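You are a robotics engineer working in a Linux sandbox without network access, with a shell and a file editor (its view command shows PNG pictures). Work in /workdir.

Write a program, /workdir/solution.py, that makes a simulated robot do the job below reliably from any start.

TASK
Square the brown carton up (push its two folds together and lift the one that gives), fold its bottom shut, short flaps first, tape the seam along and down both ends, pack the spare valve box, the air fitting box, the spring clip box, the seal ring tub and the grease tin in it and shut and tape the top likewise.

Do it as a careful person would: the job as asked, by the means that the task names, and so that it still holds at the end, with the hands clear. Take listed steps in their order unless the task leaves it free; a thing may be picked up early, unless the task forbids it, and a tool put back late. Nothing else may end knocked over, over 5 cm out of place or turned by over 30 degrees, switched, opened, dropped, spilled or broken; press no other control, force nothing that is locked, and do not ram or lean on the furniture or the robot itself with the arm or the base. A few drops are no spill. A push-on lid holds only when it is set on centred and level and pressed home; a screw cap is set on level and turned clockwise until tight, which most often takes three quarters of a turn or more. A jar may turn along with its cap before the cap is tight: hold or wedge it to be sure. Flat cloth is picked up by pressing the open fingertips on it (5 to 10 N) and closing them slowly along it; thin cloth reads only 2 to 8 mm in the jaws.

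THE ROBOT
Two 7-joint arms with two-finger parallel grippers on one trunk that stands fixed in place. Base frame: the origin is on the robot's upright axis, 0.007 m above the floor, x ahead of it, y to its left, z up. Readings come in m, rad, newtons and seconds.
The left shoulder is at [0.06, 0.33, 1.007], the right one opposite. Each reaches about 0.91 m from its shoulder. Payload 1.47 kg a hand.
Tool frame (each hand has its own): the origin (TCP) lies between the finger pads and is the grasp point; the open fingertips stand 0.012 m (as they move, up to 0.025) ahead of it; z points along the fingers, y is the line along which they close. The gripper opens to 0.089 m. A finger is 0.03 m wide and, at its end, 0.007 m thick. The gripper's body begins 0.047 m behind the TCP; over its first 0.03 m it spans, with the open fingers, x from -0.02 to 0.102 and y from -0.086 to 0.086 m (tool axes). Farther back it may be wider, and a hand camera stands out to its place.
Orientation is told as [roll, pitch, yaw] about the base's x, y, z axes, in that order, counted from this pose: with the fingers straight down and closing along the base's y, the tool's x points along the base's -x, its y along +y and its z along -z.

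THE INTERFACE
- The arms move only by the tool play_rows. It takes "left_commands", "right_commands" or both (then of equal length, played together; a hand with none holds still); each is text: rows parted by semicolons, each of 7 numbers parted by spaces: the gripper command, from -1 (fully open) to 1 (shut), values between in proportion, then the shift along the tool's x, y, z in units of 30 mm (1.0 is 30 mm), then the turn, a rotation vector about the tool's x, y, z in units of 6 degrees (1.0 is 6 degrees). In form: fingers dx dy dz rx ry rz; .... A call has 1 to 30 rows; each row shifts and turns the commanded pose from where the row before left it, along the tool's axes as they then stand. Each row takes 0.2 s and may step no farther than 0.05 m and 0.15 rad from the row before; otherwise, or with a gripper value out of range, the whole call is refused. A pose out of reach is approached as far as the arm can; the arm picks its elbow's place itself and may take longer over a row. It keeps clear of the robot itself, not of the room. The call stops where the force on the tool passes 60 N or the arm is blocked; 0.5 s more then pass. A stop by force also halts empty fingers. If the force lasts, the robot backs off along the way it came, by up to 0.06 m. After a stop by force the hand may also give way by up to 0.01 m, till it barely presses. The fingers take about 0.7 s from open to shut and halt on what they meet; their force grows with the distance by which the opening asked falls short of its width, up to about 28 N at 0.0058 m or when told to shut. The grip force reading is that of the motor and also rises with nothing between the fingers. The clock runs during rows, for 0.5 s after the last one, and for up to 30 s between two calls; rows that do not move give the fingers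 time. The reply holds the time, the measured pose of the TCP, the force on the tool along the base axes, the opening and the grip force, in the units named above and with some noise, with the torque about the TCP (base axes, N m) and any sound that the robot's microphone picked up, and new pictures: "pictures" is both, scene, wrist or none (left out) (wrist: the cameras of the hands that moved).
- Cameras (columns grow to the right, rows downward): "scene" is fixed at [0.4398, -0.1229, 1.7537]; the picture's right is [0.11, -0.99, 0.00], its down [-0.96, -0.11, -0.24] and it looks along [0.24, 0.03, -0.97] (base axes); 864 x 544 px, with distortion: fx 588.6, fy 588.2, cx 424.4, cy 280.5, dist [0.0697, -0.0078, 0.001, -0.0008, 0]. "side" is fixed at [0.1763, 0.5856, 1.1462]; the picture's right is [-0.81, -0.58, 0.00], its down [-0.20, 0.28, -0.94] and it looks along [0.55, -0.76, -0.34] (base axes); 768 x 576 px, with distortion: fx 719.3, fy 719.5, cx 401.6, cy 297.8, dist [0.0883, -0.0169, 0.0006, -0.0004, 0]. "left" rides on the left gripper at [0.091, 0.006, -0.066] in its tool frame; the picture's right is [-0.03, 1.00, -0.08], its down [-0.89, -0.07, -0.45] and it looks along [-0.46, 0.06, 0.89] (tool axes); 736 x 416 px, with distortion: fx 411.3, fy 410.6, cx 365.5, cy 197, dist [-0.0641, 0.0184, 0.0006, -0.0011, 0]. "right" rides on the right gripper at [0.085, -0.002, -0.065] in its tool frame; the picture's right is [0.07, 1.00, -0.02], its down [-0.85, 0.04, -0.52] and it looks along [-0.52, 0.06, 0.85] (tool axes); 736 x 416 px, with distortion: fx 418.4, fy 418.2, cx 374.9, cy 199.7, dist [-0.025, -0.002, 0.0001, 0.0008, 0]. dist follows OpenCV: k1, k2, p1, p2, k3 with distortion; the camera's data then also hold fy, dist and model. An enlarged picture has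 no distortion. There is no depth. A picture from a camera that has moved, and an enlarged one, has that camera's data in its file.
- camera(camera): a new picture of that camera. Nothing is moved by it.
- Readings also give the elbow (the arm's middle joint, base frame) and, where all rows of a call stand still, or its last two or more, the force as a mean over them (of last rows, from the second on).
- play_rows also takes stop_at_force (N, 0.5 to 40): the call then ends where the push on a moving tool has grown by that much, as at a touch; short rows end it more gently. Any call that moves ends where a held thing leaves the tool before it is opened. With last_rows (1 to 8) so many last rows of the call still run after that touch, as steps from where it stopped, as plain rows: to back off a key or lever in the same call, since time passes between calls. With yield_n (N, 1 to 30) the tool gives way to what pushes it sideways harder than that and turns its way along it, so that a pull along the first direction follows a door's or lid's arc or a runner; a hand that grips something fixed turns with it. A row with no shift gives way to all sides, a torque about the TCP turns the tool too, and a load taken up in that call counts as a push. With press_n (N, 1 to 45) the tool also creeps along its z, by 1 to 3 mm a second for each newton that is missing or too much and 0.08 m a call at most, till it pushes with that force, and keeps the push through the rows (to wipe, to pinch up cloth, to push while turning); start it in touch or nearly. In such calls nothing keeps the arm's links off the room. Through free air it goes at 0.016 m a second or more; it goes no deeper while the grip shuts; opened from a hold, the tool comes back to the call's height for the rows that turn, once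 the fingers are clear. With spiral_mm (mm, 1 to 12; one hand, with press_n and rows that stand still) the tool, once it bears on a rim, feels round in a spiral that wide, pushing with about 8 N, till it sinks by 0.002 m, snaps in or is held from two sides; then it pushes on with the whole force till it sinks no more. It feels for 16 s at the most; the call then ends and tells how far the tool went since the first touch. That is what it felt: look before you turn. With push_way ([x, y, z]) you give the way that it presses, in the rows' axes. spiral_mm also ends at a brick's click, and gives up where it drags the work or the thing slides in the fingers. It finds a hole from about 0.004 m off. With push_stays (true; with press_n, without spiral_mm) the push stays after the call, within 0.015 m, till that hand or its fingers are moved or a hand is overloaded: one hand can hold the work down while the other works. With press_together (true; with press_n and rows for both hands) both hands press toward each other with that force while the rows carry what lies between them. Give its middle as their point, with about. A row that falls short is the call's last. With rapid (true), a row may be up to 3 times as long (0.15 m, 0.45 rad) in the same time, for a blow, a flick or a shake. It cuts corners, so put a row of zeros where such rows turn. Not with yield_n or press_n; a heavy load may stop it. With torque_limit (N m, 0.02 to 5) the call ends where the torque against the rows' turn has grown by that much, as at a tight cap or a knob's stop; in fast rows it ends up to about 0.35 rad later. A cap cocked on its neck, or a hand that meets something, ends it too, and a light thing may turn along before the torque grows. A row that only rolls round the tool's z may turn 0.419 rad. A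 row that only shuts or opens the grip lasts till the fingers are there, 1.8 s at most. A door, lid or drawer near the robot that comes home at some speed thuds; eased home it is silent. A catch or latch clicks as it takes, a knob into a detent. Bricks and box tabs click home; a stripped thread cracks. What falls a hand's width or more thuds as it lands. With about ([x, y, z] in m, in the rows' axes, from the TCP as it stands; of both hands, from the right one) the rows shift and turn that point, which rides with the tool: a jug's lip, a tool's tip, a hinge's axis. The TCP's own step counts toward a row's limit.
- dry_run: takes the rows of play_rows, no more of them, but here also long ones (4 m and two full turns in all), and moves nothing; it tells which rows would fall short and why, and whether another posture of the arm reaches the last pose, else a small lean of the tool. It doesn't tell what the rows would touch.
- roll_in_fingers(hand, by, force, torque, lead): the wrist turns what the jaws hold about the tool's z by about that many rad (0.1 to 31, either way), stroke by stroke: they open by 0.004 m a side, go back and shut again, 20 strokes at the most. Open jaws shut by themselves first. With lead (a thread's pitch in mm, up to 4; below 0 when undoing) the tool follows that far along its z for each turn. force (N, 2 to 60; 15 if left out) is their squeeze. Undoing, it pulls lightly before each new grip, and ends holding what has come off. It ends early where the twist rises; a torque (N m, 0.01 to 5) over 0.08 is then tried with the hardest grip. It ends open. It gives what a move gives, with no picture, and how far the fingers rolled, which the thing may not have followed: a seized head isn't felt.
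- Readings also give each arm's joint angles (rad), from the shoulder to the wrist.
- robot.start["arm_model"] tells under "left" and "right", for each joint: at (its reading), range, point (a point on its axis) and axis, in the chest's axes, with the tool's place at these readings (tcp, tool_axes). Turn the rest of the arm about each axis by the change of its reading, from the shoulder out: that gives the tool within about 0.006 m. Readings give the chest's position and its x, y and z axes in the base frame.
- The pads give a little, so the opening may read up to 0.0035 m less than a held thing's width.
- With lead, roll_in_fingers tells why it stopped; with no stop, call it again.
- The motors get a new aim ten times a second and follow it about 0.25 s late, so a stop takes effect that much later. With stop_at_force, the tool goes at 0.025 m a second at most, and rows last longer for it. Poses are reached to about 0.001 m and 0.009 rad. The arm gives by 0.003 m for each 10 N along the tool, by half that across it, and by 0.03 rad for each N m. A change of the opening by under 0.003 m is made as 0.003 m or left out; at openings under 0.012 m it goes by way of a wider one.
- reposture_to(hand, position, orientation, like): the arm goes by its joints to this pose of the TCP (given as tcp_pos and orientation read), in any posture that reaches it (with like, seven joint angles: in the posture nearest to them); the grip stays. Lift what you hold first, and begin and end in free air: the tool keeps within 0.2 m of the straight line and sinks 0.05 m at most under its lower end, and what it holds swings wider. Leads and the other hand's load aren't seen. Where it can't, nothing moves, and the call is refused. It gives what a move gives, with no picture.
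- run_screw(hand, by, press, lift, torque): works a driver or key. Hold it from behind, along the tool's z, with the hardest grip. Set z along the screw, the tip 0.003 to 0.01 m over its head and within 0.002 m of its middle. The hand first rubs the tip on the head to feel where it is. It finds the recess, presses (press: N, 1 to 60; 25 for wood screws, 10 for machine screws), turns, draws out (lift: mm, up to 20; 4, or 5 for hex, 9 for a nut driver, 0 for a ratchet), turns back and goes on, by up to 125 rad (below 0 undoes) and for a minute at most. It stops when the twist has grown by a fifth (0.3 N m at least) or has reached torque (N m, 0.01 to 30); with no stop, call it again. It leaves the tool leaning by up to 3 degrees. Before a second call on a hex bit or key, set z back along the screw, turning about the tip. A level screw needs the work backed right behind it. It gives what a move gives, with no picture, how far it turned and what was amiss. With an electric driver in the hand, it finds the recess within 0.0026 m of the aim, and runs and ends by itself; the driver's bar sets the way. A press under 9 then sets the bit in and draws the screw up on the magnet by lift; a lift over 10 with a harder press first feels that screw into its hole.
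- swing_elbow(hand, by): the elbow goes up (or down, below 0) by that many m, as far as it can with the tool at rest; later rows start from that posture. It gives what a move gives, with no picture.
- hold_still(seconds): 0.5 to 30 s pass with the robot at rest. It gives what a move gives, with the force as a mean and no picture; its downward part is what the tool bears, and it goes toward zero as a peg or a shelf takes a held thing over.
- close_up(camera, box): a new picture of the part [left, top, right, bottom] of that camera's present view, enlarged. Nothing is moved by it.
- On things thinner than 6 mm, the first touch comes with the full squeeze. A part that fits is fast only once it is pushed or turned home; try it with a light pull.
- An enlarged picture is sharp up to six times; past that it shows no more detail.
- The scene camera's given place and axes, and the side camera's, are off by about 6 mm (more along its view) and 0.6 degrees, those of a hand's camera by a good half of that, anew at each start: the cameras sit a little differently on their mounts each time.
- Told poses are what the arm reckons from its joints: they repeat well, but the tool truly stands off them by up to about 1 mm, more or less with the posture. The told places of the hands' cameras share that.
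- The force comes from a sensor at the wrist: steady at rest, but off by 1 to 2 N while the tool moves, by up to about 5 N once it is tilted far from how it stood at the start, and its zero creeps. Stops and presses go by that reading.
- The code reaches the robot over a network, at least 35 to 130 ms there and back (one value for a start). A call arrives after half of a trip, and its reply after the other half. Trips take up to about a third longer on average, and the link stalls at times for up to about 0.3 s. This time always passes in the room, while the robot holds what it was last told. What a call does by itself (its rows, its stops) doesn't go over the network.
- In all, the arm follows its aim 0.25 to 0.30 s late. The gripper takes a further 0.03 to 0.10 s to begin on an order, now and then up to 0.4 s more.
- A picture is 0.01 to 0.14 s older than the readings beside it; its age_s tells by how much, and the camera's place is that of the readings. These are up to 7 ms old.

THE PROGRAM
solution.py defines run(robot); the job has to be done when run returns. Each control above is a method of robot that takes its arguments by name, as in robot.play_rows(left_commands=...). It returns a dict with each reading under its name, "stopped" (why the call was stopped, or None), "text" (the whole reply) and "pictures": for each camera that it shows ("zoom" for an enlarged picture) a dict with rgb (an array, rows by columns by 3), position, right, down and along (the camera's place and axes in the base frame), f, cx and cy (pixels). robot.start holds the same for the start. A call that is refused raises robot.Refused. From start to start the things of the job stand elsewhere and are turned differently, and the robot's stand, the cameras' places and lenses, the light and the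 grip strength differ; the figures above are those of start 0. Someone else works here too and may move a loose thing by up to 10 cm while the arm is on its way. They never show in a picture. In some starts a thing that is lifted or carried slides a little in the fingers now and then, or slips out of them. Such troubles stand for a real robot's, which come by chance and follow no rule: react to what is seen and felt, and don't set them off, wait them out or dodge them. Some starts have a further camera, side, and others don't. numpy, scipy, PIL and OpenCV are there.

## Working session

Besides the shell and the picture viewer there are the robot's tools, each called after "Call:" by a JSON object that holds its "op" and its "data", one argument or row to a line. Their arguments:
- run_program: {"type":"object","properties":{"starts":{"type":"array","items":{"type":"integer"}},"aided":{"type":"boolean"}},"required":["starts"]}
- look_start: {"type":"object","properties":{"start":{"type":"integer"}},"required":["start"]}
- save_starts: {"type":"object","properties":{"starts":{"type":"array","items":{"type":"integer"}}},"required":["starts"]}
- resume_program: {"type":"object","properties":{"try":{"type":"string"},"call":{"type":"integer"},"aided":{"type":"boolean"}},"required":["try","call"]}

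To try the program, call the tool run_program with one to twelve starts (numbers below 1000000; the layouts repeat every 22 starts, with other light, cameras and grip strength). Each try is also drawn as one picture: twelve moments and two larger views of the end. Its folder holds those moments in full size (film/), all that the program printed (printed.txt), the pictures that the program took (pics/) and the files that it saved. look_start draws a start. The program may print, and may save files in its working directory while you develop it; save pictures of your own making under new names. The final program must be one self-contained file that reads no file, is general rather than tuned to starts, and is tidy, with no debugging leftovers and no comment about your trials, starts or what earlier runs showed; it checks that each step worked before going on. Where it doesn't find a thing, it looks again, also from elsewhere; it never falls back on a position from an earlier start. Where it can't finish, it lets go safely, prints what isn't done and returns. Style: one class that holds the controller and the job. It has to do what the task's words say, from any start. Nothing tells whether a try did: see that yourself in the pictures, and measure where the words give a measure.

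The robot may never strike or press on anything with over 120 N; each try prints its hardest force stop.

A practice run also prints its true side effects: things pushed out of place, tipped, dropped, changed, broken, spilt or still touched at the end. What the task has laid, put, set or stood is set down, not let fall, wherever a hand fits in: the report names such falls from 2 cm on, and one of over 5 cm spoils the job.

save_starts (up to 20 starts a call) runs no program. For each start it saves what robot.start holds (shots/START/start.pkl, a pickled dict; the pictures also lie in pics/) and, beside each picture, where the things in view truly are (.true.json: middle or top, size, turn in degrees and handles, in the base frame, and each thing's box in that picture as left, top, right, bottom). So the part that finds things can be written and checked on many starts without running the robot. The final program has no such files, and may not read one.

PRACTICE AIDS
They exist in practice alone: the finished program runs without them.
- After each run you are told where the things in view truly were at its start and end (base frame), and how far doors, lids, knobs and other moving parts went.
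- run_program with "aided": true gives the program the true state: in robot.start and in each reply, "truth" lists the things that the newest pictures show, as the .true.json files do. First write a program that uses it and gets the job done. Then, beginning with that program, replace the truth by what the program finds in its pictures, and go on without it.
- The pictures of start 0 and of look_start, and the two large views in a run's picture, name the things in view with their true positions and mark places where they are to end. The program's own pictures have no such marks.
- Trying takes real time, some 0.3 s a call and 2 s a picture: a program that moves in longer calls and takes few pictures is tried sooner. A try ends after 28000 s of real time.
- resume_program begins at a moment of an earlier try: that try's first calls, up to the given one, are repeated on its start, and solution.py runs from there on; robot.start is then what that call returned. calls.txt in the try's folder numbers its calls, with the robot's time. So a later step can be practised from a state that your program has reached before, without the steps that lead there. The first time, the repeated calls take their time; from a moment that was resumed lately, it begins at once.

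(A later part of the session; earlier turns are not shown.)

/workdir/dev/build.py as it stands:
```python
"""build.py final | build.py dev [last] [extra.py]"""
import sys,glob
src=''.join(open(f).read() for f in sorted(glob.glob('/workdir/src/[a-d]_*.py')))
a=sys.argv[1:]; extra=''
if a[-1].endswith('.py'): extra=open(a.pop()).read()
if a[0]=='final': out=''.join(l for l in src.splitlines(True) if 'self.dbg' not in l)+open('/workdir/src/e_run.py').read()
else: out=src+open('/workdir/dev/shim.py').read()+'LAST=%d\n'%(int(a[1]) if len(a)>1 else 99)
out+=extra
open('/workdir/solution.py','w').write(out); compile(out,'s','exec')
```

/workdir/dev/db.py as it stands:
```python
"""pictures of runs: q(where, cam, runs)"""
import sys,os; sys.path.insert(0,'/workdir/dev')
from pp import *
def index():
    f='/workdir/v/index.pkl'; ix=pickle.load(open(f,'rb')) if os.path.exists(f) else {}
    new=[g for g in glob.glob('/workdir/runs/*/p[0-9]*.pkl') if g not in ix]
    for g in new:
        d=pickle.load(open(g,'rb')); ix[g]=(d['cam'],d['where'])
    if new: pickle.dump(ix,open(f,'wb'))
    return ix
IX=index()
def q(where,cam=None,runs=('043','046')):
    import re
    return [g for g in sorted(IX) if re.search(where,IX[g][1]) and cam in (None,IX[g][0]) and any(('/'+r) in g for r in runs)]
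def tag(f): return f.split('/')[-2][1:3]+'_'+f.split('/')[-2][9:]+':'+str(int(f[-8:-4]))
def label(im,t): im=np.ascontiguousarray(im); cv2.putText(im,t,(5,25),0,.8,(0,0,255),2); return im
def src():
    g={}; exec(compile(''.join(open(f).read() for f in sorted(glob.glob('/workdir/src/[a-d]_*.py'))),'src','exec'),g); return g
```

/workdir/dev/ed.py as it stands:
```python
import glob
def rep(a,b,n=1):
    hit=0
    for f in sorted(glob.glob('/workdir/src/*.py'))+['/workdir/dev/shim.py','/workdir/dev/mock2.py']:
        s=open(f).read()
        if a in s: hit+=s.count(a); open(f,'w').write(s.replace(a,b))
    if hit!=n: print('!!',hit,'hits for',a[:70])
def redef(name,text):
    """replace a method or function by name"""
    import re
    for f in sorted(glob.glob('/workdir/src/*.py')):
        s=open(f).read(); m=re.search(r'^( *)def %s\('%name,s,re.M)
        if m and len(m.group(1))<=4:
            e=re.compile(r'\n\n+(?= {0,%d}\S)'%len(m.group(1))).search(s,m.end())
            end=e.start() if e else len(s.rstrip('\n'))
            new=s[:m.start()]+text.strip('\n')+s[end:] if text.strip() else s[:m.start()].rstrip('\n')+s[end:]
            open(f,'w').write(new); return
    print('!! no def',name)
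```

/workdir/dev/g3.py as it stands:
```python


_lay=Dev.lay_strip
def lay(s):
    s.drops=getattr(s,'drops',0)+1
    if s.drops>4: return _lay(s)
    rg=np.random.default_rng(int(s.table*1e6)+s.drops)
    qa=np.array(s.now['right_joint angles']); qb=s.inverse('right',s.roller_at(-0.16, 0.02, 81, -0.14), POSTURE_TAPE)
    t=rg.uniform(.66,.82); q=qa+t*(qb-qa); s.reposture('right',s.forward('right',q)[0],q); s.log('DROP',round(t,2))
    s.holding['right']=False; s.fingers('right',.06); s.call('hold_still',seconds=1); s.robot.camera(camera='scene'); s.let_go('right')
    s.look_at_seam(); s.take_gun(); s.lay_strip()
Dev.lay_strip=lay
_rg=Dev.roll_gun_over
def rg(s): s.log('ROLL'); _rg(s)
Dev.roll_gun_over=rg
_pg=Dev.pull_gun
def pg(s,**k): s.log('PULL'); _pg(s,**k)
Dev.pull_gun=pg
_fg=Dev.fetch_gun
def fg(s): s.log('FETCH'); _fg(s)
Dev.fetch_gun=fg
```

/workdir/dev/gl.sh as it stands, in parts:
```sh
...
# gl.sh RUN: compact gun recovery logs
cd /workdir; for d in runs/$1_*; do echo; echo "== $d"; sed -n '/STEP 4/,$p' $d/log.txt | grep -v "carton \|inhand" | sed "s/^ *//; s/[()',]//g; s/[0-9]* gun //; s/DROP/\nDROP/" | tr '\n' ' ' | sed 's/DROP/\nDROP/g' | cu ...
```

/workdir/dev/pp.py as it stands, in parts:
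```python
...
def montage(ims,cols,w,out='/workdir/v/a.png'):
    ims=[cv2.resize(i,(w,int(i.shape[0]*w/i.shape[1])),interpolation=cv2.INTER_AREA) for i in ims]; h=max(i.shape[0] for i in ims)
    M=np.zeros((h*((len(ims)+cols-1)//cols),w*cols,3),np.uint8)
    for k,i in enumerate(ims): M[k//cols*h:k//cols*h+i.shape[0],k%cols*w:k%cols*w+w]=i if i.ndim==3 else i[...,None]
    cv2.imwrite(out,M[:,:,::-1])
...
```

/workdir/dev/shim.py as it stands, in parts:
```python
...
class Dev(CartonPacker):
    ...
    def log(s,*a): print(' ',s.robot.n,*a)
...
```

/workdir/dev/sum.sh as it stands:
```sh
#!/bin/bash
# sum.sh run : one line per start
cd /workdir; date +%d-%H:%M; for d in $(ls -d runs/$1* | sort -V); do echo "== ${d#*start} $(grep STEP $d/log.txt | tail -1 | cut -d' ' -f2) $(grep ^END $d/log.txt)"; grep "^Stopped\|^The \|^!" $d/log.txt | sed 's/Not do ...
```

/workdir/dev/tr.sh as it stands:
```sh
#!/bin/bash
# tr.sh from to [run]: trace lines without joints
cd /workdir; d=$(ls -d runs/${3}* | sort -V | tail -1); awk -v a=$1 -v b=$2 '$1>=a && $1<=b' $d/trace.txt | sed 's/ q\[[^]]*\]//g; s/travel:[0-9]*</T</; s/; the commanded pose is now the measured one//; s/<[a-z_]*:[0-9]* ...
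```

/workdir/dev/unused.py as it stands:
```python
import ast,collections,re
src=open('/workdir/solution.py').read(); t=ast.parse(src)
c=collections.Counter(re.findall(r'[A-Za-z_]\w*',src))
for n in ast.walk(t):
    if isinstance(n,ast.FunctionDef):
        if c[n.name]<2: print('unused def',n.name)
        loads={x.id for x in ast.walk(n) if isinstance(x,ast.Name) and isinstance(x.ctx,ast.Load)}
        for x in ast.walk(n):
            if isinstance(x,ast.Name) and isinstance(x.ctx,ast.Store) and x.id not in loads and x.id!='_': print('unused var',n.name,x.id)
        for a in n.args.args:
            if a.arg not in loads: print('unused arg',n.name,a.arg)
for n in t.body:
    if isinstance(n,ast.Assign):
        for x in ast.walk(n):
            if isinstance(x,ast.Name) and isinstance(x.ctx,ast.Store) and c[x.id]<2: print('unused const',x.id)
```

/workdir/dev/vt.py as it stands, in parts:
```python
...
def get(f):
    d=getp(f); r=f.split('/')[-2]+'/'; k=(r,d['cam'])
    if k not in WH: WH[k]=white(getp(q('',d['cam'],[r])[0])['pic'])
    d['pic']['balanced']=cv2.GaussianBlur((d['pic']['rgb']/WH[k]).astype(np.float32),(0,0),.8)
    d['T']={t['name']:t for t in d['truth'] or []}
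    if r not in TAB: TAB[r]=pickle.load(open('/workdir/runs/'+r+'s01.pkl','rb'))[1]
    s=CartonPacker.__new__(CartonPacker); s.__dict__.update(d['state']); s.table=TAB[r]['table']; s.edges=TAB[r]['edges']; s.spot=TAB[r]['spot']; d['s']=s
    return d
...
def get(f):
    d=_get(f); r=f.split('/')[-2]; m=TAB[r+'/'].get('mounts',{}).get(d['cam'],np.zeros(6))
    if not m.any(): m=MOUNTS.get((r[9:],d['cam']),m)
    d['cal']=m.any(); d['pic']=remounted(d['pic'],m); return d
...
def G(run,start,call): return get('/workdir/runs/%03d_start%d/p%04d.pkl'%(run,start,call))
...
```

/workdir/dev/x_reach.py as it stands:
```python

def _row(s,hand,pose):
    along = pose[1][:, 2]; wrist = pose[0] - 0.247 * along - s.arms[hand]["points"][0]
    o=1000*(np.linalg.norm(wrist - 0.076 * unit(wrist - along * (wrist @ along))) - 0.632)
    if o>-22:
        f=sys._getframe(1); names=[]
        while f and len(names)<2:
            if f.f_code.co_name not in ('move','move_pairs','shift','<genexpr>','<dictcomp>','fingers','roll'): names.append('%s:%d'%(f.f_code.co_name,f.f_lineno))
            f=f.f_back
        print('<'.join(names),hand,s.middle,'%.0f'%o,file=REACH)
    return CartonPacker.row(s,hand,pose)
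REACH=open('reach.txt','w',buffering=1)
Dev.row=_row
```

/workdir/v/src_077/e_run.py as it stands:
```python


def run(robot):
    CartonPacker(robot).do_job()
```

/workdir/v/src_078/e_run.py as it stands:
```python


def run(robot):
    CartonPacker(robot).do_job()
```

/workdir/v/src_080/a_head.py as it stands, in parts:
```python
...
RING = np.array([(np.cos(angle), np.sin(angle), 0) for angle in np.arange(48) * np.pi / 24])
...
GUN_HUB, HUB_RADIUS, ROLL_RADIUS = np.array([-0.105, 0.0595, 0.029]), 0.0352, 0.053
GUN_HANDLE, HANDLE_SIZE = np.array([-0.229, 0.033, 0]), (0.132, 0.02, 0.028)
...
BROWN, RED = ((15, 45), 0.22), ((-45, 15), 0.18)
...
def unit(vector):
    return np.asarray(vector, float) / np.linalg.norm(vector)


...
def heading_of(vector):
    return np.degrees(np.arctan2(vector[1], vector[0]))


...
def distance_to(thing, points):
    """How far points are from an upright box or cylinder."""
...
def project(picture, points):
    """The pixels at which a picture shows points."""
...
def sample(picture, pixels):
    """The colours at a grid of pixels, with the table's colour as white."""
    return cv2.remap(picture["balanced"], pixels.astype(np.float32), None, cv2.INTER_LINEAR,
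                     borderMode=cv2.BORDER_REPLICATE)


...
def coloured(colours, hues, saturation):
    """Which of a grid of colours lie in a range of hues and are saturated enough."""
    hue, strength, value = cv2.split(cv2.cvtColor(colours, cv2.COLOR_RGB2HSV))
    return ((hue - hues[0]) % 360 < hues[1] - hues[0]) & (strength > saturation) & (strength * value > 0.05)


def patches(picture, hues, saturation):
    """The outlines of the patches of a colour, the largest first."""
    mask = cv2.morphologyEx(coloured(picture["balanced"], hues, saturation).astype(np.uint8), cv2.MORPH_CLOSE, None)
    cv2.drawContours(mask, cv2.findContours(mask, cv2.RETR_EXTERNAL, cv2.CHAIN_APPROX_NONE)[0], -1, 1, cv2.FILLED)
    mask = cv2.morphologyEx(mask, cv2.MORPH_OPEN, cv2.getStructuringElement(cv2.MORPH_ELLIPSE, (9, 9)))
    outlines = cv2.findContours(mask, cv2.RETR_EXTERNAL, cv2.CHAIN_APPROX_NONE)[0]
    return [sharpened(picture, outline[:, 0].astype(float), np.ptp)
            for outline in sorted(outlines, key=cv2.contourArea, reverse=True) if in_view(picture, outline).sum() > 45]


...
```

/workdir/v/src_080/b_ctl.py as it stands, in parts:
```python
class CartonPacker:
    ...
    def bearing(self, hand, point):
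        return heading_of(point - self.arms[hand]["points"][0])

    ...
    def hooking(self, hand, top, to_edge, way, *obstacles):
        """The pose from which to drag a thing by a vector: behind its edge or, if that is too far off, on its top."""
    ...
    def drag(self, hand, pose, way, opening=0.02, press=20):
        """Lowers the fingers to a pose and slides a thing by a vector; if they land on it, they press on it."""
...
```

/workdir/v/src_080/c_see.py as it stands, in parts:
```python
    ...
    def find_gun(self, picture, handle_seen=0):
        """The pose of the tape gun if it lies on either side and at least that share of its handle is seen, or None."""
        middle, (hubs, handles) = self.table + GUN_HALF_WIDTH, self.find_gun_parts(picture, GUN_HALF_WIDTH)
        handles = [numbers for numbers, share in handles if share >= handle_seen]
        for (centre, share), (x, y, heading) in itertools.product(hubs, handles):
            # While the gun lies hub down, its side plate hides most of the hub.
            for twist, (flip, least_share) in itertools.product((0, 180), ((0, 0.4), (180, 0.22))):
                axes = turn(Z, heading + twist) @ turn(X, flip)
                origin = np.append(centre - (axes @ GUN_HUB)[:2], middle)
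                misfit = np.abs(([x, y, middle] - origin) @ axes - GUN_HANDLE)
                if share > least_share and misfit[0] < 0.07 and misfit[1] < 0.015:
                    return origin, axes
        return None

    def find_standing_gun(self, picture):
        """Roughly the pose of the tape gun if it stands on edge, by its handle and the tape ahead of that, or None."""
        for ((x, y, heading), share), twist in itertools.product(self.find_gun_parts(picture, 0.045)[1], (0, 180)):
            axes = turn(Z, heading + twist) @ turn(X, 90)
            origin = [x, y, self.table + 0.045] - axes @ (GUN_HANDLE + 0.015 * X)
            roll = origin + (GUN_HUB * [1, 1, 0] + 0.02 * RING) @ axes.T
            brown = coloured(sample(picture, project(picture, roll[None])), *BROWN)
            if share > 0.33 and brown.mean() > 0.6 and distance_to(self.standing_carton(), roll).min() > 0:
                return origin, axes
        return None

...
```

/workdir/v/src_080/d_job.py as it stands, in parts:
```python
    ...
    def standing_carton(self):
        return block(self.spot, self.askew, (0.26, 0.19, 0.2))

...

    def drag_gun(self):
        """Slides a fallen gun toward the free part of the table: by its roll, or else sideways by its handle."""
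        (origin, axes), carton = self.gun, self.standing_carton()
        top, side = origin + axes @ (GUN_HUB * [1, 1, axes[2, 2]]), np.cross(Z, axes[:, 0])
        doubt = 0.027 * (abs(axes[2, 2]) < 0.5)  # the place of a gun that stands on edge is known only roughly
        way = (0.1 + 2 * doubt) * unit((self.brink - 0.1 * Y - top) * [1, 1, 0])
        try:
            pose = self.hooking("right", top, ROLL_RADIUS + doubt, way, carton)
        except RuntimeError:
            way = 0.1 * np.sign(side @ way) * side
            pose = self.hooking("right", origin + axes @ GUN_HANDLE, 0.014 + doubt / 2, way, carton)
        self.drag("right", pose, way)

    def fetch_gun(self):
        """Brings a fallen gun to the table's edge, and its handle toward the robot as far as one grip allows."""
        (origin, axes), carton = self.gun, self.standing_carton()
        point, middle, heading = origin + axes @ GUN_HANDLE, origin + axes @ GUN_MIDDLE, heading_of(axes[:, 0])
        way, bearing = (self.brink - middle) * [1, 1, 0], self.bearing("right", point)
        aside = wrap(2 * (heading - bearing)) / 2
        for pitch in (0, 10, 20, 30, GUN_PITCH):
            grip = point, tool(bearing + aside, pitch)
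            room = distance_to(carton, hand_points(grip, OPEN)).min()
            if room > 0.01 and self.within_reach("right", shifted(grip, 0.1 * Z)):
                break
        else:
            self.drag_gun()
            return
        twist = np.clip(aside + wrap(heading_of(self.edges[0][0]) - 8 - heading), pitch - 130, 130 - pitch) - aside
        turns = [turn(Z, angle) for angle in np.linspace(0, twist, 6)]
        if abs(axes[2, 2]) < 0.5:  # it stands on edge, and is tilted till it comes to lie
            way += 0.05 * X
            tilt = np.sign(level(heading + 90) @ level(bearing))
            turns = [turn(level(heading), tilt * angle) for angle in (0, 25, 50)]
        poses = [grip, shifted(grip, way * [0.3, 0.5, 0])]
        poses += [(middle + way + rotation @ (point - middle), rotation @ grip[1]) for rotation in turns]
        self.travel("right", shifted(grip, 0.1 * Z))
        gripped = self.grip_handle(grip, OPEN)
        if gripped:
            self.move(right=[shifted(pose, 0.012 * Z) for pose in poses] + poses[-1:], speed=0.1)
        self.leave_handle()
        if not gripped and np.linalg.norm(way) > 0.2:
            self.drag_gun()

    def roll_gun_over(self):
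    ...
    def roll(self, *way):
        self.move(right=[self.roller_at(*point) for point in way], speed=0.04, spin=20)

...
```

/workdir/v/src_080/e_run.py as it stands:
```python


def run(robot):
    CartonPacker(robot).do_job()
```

View /workdir/v/a.png

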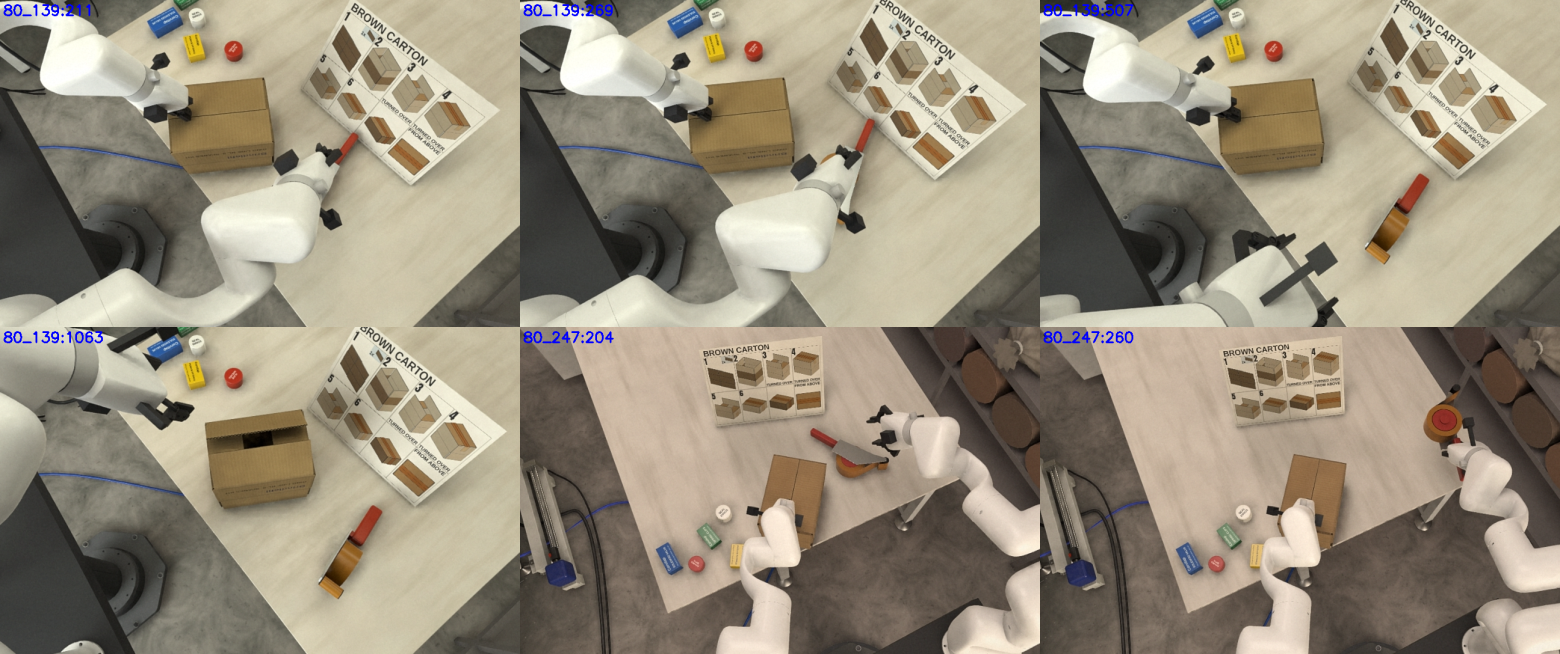

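```bash
cd /workdir; dev/tr.sh 507 513 080_start139 | sed 's/ l p[^r]*r p/ r p/' | cut -c1-120; grep -n "DROP\|FETCH" runs/080_start139/log.txt | awk '{printf "%s%s ", $2, substr($3,1,1)}' | cut -c1-300; echo; dev/tr.sh 360 400 080_start139 | sed 's/ l p[^r]*r p/ r p/' | grep "grip_h\|fetch\|drag" | cut -c1-110
cat > /tmp/m.py <<'E'
import sys; sys.path.insert(0,'/workdir/dev')
from vt import *
f=q('','side',['080_start139'])[0]; d=get(f); s=d['s']; o,a=s.gun; pt=o+a@GUN_HANDLE; print(tag(f),pt,heading_of(a[:,0]),s.brink,s.table,s.bearing('right',pt))
ims=[]
for g in [f]+[x for x in q('look_for_gun','right',['080_start139']) if 498<int(x[-8:-4])<507][:3]:
    p=get(g)['pic']; u=project(p,pt); im=p['rgb'].copy(); cv2.circle(im,tuple(int(x) for x in u),3,(0,255,255),-1)
    ims.append(label(cv2.getRectSubPix(im,(400,300),tuple(float(x) for x in project(p,pt+.08*a[:,0]))),tag(g)))
montage(ims,4,400)
E
python3 /tmp/m.py
```

```text
507 874 look_for_gun:920 scene
508 877 T r p[857 -460 910] F[-2.1 -1.2 2.2] o89.0/0 
509 878 grip_handle:1595 r p[857 -460 852] F[-2.2 -1.3 0.8] o88.3/0 
510 880 grip_handle:1596 r p[857 -460 836] F[-2.2 -1.2 2.5] o88.3/0  TOUCH
511 881 fingers:532 r p[857 -460 836] F[-2.3 -1.2 1.7] o75.5/0 
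512 883 leave_handle:1605 r p[817 -460 966] F[-2.2 -1.4 1.4] o75.5/0 
513 884 hold_seam:1531 l p[581 -72 974] F[-1.7 3.3 14.2] o0.0/22 
208D 218F 231F 266D 276F 288F 302F 315F 350D 367F 387F 407F 427F 447F 467F 487F 507F 527F 547F 572F 592F 612F 632F 652F 672F 692F 712F 732F 752F 777F 797F 817F 837F 857F 877F 897F 917F 937F 957F 982F 1002F 1022F 1042F 

370 686 drag:583 r p[891 -307 915] F[-2.6 -1.4 1.2] o19.5/0 
371 689 drag:584 r p[891 -306 855] F[-2.7 -0.8 1.7] o19.5/0 
372 692 drag:588 r p[779 -426 855] F[-2.4 -0.4 4.0] o19.5/0 
373 693 drag:589 r p[779 -425 955] F[-2.5 -1.0 1.6] o19.5/0 
389 715 grip_handle:1595 r p[861 -461 854] F[-2.2 -0.9 0.9] o88.3/0 
390 717 grip_handle:1596 r p[861 -461 836] F[-2.0 -1.2 2.1] o89.0/0  TOUCH
80_139:559 [ 0.86 -0.46  0.81] -152.2730105762663 [ 0.61 -0.51  0.  ] 0.7639541440159785 -9.299240451040742
```

View /workdir/v/a.png

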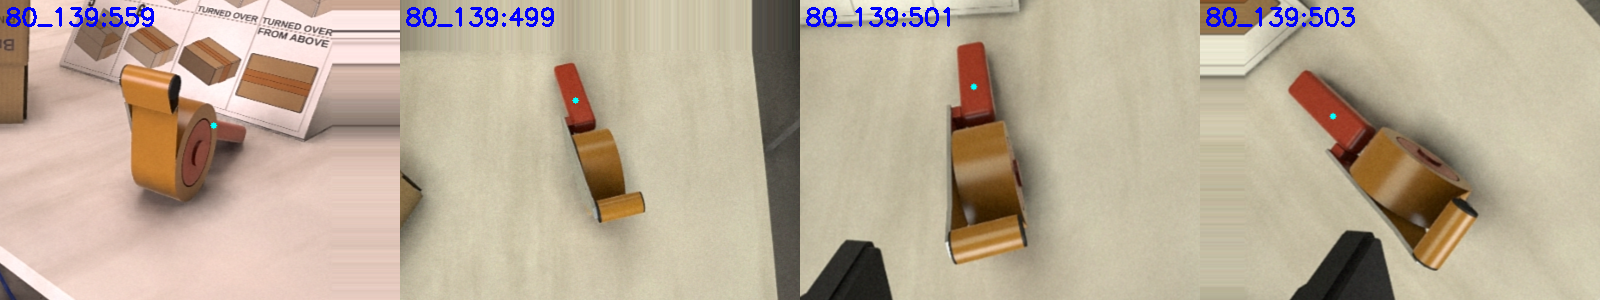

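```bash
cd /workdir && cat > /tmp/e.py <<'E'
import sys; sys.path.insert(0,'/workdir/dev')
from ed import *
redef('drag_gun','''
    def drag_gun(self):
        """Slides a fallen gun by its roll toward the free part of the table, if the fingers get at that."""
        origin, axes = self.gun
        top = origin + axes @ (GUN_HUB * [1, 1, axes[2, 2]])
        doubt = 0.027 * (abs(axes[2, 2]) < 0.5)  # the place of a gun that stands on edge is known only roughly
        way = (0.1 + 2 * doubt) * unit((self.brink - 0.1 * Y - top) * [1, 1, 0])
        try:
            pose = self.hooking("right", top, ROLL_RADIUS + doubt, way, self.standing_carton())
        except RuntimeError:
            self.swing_gun()
        else:
            self.drag("right", pose, way)

    def swing_gun(self):
        """Swings a fallen gun's handle sideways, toward the free part of the table."""
        origin, axes = self.gun
        point, side = origin + axes @ GUN_HANDLE, np.cross(Z, axes[:, 0])
        way = 0.1 * np.sign(side @ (self.brink - point)) * side + 0.03 * axes[:, 0]
        self.drag("right", self.hooking("right", point, 0.027, way, self.standing_carton()), way)
''')
rep('''        if not gripped and np.linalg.norm(way) > 0.2:
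            self.drag_gun()
''','''        if not gripped:
            self.swing_gun()
''')
E
python3 /tmp/e.py; sed -i "s/s.reposture('right',s.forward('right',q)\[0\],q)/s.travel('right',s.forward('right',q)[0],q)/" dev/g3.py; grep -n "travel" dev/g3.py | cut -c1-120; python3 dev/build.py dev 4 dev/g3.py; rm -rf v/src_081; cp -r src v/src_081
```

```text
9:    t=rg.uniform(.66,.82); q=qa+t*(qb-qa); s.travel('right',s.forward('right',q)[0],q); s.log('DROP',round(t,2))
```

Call:
{"op": "run_program", "data": {
  "starts": [139,140,247]
}}

```text
start 139: the program ran to its end; ended at 940 s after 520 calls; force stops 0; side effects: sp gun was dropped, not set down; picture: runs/081_start139/film.png
truly, at the start (base frame, m): brown carton middle [0.712, -0.241, 0.765], turned -97.0 degrees; spare valve box middle [0.673, -0.025, 0.782], turned -178.0 degrees; brown carton inside top [0.668, -0.236, 0.852], turned -97.0 degrees; air fitting box middle [0.713, 0.207, 0.78], turned -108.0 degrees; spring clip box middle [0.542, 0.076, 0.778], turned 14.0 degrees; seal ring tub middle [0.535, -0.073, 0.784], turned -45.0 degrees; grease tin middle [0.806, 0.129, 0.78], turned -159.0 degrees; brown carton front bottom flap middle [0.619, -0.23, 0.765], turned to 0.0 degrees (shut 90.0, open 0.0); brown carton left bottom flap middle [0.627, -0.196, 0.772], turned to 0.0 degrees (shut 90.0, open 0.0); brown carton back bottom flap middle [0.598, -0.399, 0.775], turned to 0.0 degrees (shut 90.0, open 0.0); brown carton right bottom flap middle [0.598, -0.434, 0.768], turned to -0.0 degrees (shut 90.0, open 0.0); brown carton left wall middle [0.716, -0.207, 0.772], turned to 2.0 degrees (shut 90.0, open 0.0); brown carton back wall middle [0.691, -0.41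, 0.775], turned to 178.0 degrees (shut 90.0, open 0.0)
truly, at the end (base frame, m): brown carton middle [0.614, -0.166, 0.9], turned -24.0 degrees; spare valve box middle [0.683, 0.335, 0.782], turned -179.0 degrees; brown carton inside top [0.649, -0.086, 0.945], turned -24.0 degrees; air fitting box middle [0.713, 0.207, 0.78], turned -108.0 degrees; spring clip box middle [0.791, 0.38, 0.778], turned 4.0 degrees; seal ring tub middle [0.776, 0.289, 0.784], turned -8.0 degrees; grease tin middle [0.806, 0.129, 0.78], turned -159.0 degrees; brown carton left bottom flap middle [0.577, -0.054, 0.947], turned to 90.0 degrees (shut 90.0, open 0.0)
truly, parts that move: brown carton front bottom flap turns from 90 (shut) to 0 (open) degrees: 0 at the start, -0.1 to 90.3 on the way, 90.2 at the end; brown carton left bottom flap turns from 90 (shut) to 0 (open) degrees: 0 at the start, -0.1 to 97.5 on the way, 90 at the end; brown carton back bottom flap turns from 90 (shut) to 0 (open) degrees: 0 at the start, 0 to 90.3 on the way, 90.3 at the end; brown carton right bottom flap turns from 90 (shut) to 0 (open) degrees: -0 at the start, -0 to 95.7 on the way, 90 at the end; brown carton left wall turns from 90 (shut) to 0 (open) degrees: 2 at the start, 2 to 109.4 on the way, 90.5 at the end; brown carton back wall turns from 90 (shut) to 0 (open) degrees: 178 at the start, 45 to 178 on the way, 89.5 at the end; brown carton right wall turns from 90 (shut) to 0 (open) degrees: 2 at the start, 2 to 135 on the way, 90.5 at the end; brown carton back top flap turns from 90 (shut) to 0 (open) degrees: 0 at the start, -0.8 to 2.1 on the way, 0.1 at the end

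start 140: the program ran to its end; ended at 772 s after 441 calls; force stops 0; side effects: sp gun was dropped, not set down; picture: runs/081_start140/film.png
truly, at the start (base frame, m): brown carton middle [0.677, -0.167, 0.768], turned -82.0 degrees; spare valve box middle [0.66, 0.074, 0.787], turned -39.0 degrees; brown carton inside top [0.633, -0.174, 0.855], turned -82.0 degrees; air fitting box middle [0.767, 0.262, 0.785], turned 75.0 degrees; spring clip box middle [0.629, 0.217, 0.783], turned 43.0 degrees; seal ring tub middle [0.82, 0.101, 0.786], turned 9.0 degrees; grease tin middle [0.565, -0.004, 0.783], turned -80.0 degrees; brown carton front bottom flap middle [0.585, -0.181, 0.768], turned to 0.0 degrees (shut 90.0, open 0.0); brown carton left bottom flap middle [0.583, -0.146, 0.775], turned to 0.0 degrees (shut 90.0, open 0.0); brown carton back bottom flap middle [0.61, -0.349, 0.778], turned to 0.0 degrees (shut 90.0, open 0.0); brown carton right bottom flap middle [0.619, -0.383, 0.771], turned to -0.0 degrees (shut 90.0, open 0.0); brown carton left wall middle [0.672, -0.132, 0.775], turned to 2.0 degrees (shut 90.0, open 0.0); brown carton back wall middle [0.702, -0.335, 0.778], turned to 178.0 degrees (shut 90.0, open 0.0); brown carton right wall middle [0.708, -0.37, 0.771], turned to 2.0 degrees (shut 90.0, open 0.0)
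truly, at the end (base frame, m): brown carton middle [0.604, -0.161, 0.903], turned -26.0 degrees; spare valve box middle [0.717, 0.155, 0.787], turned -15.0 degrees; brown carton inside top [0.642, -0.083, 0.948], turned -26.0 degrees; air fitting box middle [0.728, 0.262, 0.785], turned 85.0 degrees; spring clip box middle [0.629, 0.217, 0.783], turned 43.0 degrees; seal ring tub middle [0.82, 0.101, 0.786], turned 9.0 degrees; grease tin middle [0.673, 0.321, 0.783], turned -18.0 degrees; brown carton left bottom flap middle [0.572, -0.048, 0.95], turned to 90.0 degrees (shut 90.0, open 0.0); brown carton back bottom flap middle [0.662, -0.043, 0.954], turned to 90.3 degrees (shut 90.0, open 0.0)
truly, parts that move: brown carton front bottom flap turns from 90 (shut) to 0 (open) degrees: 0 at the start, 0 to 90.3 on the way, 90.2 at the end; brown carton left bottom flap turns from 90 (shut) to 0 (open) degrees: 0 at the start, 0 to 98.6 on the way, 90 at the end; brown carton back bottom flap turns from 90 (shut) to 0 (open) degrees: 0 at the start, -0.1 to 90.3 on the way, 90.3 at the end; brown carton right bottom flap turns from 90 (shut) to 0 (open) degrees: -0 at the start, -0.1 to 97 on the way, 90 at the end; brown carton left wall turns from 90 (shut) to 0 (open) degrees: 2 at the start, 2 to 109.6 on the way, 89.9 at the end; brown carton back wall turns from 90 (shut) to 0 (open) degrees: 178 at the start, 45 to 178 on the way, 90.1 at the end; brown carton right wall turns from 90 (shut) to 0 (open) degrees: 2 at the start, 2 to 135 on the way, 89.9 at the end; brown carton right top flap turns from 90 (shut) to 0 (open) degrees: -0 at the start, -0 to 0.6 on the way, 0.6 at the end

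start 247: the program ran to its end; ended at 925 s after 573 calls; force stops 0; side effects: none; picture: runs/081_start247/film.png
truly, at the start (base frame, m): brown carton middle [0.663, -0.175, 0.756], turned -91.0 degrees; spare valve box middle [0.772, 0.034, 0.773], turned -79.0 degrees; brown carton inside top [0.619, -0.174, 0.842], turned -91.0 degrees; air fitting box middle [0.633, 0.183, 0.771], turned 152.0 degrees; spring clip box middle [0.743, 0.247, 0.769], turned 14.0 degrees; seal ring tub middle [0.865, 0.065, 0.774], turned -72.0 degrees; grease tin middle [0.669, 0.041, 0.771], turned 139.0 degrees; brown carton back bottom flap middle [0.565, -0.343, 0.765], turned to 0.0 degrees (shut 90.0, open 0.0); brown carton front bottom flap middle [0.569, -0.173, 0.756], turned to 0.0 degrees (shut 90.0, open 0.0); brown carton left bottom flap middle [0.574, -0.138, 0.762], turned to 0.0 degrees (shut 90.0, open 0.0); brown carton right bottom flap middle [0.568, -0.378, 0.759], turned to -0.0 degrees (shut 90.0, open 0.0); brown carton back wall middle [0.659, -0.345, 0.765], turned to 178.0 degrees (shut 90.0, open 0.0); brown carton left wall middle [0.664, -0.14, 0.762], turned to 2.0 degrees (shut 90.0, open 0.0)
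truly, at the end (base frame, m): brown carton middle [0.653, -0.138, 0.89], turned -40.0 degrees; spare valve box middle [0.73, 0.381, 0.773], turned 4.0 degrees; brown carton inside top [0.709, -0.072, 0.935], turned -40.0 degrees; air fitting box middle [0.633, 0.183, 0.771], turned 152.0 degrees; spring clip box middle [0.743, 0.247, 0.769], turned 14.0 degrees; seal ring tub middle [0.791, 0.171, 0.774], turned -66.0 degrees; grease tin middle [0.672, 0.303, 0.771], turned 162.0 degrees; brown carton left bottom flap middle [0.649, -0.022, 0.939], turned to 87.6 degrees (shut 90.0, open 0.0)
truly, parts that move: brown carton back bottom flap turns from 90 (shut) to 0 (open) degrees: 0 at the start, 0 to 90.3 on the way, 52.2 at the end; brown carton front bottom flap turns from 90 (shut) to 0 (open) degrees: 0 at the start, -0.1 to 90.3 on the way, 52.2 at the end; brown carton left bottom flap turns from 90 (shut) to 0 (open) degrees: 0 at the start, 0 to 98.9 on the way, 87.6 at the end; brown carton right bottom flap turns from 90 (shut) to 0 (open) degrees: -0 at the start, -0 to 95.9 on the way, 87.6 at the end; brown carton back wall turns from 90 (shut) to 0 (open) degrees: 178 at the start, 45.3 to 178 on the way, 90.3 at the end; brown carton left wall turns from 90 (shut) to 0 (open) degrees: 2 at the start, 2 to 109.2 on the way, 89.7 at the end; brown carton right wall turns from 90 (shut) to 0 (open) degrees: 2 at the start, 2 to 134.7 on the way, 89.7 at the end; brown carton right top flap turns from 90 (shut) to 0 (open) degrees: -0 at the start, -0 to -0 on the way, -0 at the end
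```

```bash
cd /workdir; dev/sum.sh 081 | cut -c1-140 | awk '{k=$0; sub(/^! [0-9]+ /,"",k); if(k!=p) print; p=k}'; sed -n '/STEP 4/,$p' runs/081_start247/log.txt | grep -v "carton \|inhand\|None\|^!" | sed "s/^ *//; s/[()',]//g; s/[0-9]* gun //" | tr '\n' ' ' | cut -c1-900
```

```text
05-07:55
== 139 4 
! 282 something is in the fingers' way drag:586<swing_gun:1643<fetch_gun:1673
! 300 a move was stopped: stopped in row 3 (right hand): the arm was blocked (hand on something  drag:587<swing_gun:1643<fetch_gun:1673
== 140 4 
== 247 4 
! 67 what the left hand held has slipped out pick:1178<put_aside:1117<rearrange:1091
! 458 something is in the fingers' way drag:586<drag_gun:1636<fetch_gun:1657
! 521 the right arm does not reach [ 1.04  -0.343  0.929] inverse:430<travel:538<drag:582
! 537 the right arm does not reach [ 1.062 -0.347  0.929] inverse:430<travel:538<drag:582
! 553 the right arm does not reach [ 1.039 -0.342  0.929] inverse:430<travel:538<drag:582
! 569 the right arm does not reach [ 1.04  -0.345  0.929] inverse:430<travel:538<drag:582
Stopped: the right arm does not reach [ 1.04  -0.345  0.929]. 
STEP 4 tape_seam call 198 t 353 [764 -589] 32 1 [765 -589] 31 1 212 DROP 0.77 [886 -410] -113 -1 221 FETCH [819 -485] -111 -1 235 FETCH [750 -557] -109 -1 249 FETCH [679 -624] -110 -1 263 FETCH [593 -677] -111 -1 278 FETCH [633 -563] -10 -1 291 ROLL [642 -533] -9 1 [641 -534] -8 1 316 DROP 0.79 333 FETCH 353 FETCH 375 FETCH 401 FETCH [644 -568] -129 1 414 FETCH [633 -570] -65 1 [632 -570] -64 1 436 DROP 0.72 454 FETCH 475 FETCH [909 -255] 41 -1 492 FETCH 520 FETCH 536 FETCH 552 FETCH 568 FETCH Stopped: the right arm does not reach [ 1.04  -0.345  0.929]. Not done: tape the bottom; stand it upright; pack the items; fold the top shut; tape the top; put the tapeback 
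```

```bash
cd /workdir && cat > dev/t50.py <<'E'
from vt import *
import re
from multiprocessing import Pool
cv2.setNumThreads(1)
fs=[]
for d in sorted(glob.glob('/workdir/runs/0[5-8]*')):
    if int(d.split('/')[-1][:3])<56 or not os.path.exists(d+'/log.txt'): continue
    fs+=[d+'/p%04d.pkl'%int(n) for n in re.findall(r'^ +(\d+) gun \(',open(d+'/log.txt').read(),re.M)]
fs=[f for f in fs if f in IX]
def job(f):
    d=get(f); s=d['s']; p=d['pic']; g=s.find_gun(p,0.4*('look_for_gun' in d['where']))
    if not g: return None
    o,a=g; ring=o+a@(GUN_HUB*[1,1,a[2,2]])+0.045*RING
    return tag(f),round(a[2,2]),coloured(sample(p,project(p,ring[None])),*BROWN).mean(),d['cam'][0]+d['where'][5]
if __name__=='__main__':
    with Pool(2) as pool: R=[r for r in pool.map(job,fs) if r]
    for k in (1,-1):
        S=sorted([r for r in R if r[1]==k],key=lambda r:r[2]); print(k,len(S),np.percentile([r[2] for r in S],[5,50,95]),' '.join('%s%s=%.2f'%(r[0],r[3],r[2]) for r in S[:9]))
E
OMP_NUM_THREADS=1 timeout 575 python3 dev/t50.py
```

```text
1 1183 [1. 1. 1.] 57_145:276rf=0.69 63_177:46rf=0.69 63_177:99rf=0.69 63_177:115rf=0.69 63_177:195rf=0.69 63_170:385rc=0.71 63_170:626rc=0.71 63_177:499rf=0.71 63_170:314rc=0.73
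-1 245 [0.42 0.44 0.46] 57_145:455rf=0.04 59_145:218rf=0.08 56_145:228rf=0.12 81_247:492rf=0.15 63_170:344rf=0.38 67_205:219rf=0.38 57_147:419rf=0.40 59_145:276rf=0.40 66_189:229rf=0.40
```

```bash
cd /workdir && cat > /tmp/e.py <<'E'
import sys; sys.path.insert(0,'/workdir/dev')
from ed import *
rep('''def patches(picture, hues, saturation):''','''def brown_share(picture, points):
    """The share of points at which a picture shows brown."""
    return coloured(sample(picture, project(picture, points[None])), *BROWN).mean()


def patches(picture, hues, saturation):''')
rep('''        for (centre, share), (x, y, heading) in itertools.product(hubs, handles):
''','''        hubs = [(centre, share) for centre, share in hubs
                if brown_share(picture, [*centre, middle + GUN_HUB[2]] + 0.045 * RING) > 0.27]  # tape lies round it
        for (centre, share), (x, y, heading) in itertools.product(hubs, handles):
''')
rep('''            brown = coloured(sample(picture, project(picture, roll[None])), *BROWN)
            if share > 0.33 and brown.mean() > 0.6 and''','''            if share > 0.33 and brown_share(picture, roll) > 0.6 and''')
E
python3 /tmp/e.py; awk 'length>120' src/*.py; python3 dev/build.py final; python3 dev/unused.py; python3 - <<'E'
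import sys; sys.path.insert(0,'/workdir/dev')
from vt import *
for a in ((81,247,492),(81,247,221),(63,177,46)):
    d=G(*a); g=d['s'].find_gun(d['pic'],.4); print(a,g and g[0])
d=G(79,139,217); print(d['s'].find_standing_gun(d['pic'])[0])
E
python3 dev/build.py dev 99 dev/x_reach.py; rm -rf v/src_082; cp -r src v/src_082; df -h /workdir | tail -1
```

```text
            if share > 0.33 and brown_share(picture, roll) > 0.6 and distance_to(self.standing_carton(), roll).min() > 0:
unused def run
unused def __init__
(81, 247, 492) None
(81, 247, 221) [ 0.88 -0.56  0.78]
(63, 177, 46) [ 0.97 -0.56  0.8 ]
[ 0.63 -0.27  0.78]
/dev/vda        252G   20G   63G  24% /
```

```bash
cd /workdir && cat > /tmp/e.py <<'E'
import sys; sys.path.insert(0,'/workdir/dev')
from ed import *
rep('''            if share > 0.33 and brown_share(picture, roll) > 0.6 and distance_to(self.standing_carton(), roll).min() > 0:
''','''            beside_carton = distance_to(self.standing_carton(), roll).min() > 0
            if share > 0.33 and beside_carton and brown_share(picture, roll) > 0.6:
''')
E
python3 /tmp/e.py; awk 'length>120' src/*.py; python3 dev/build.py dev 99 dev/x_reach.py; rm -rf v/src_082; cp -r src v/src_082
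```

```text
(no output)
```

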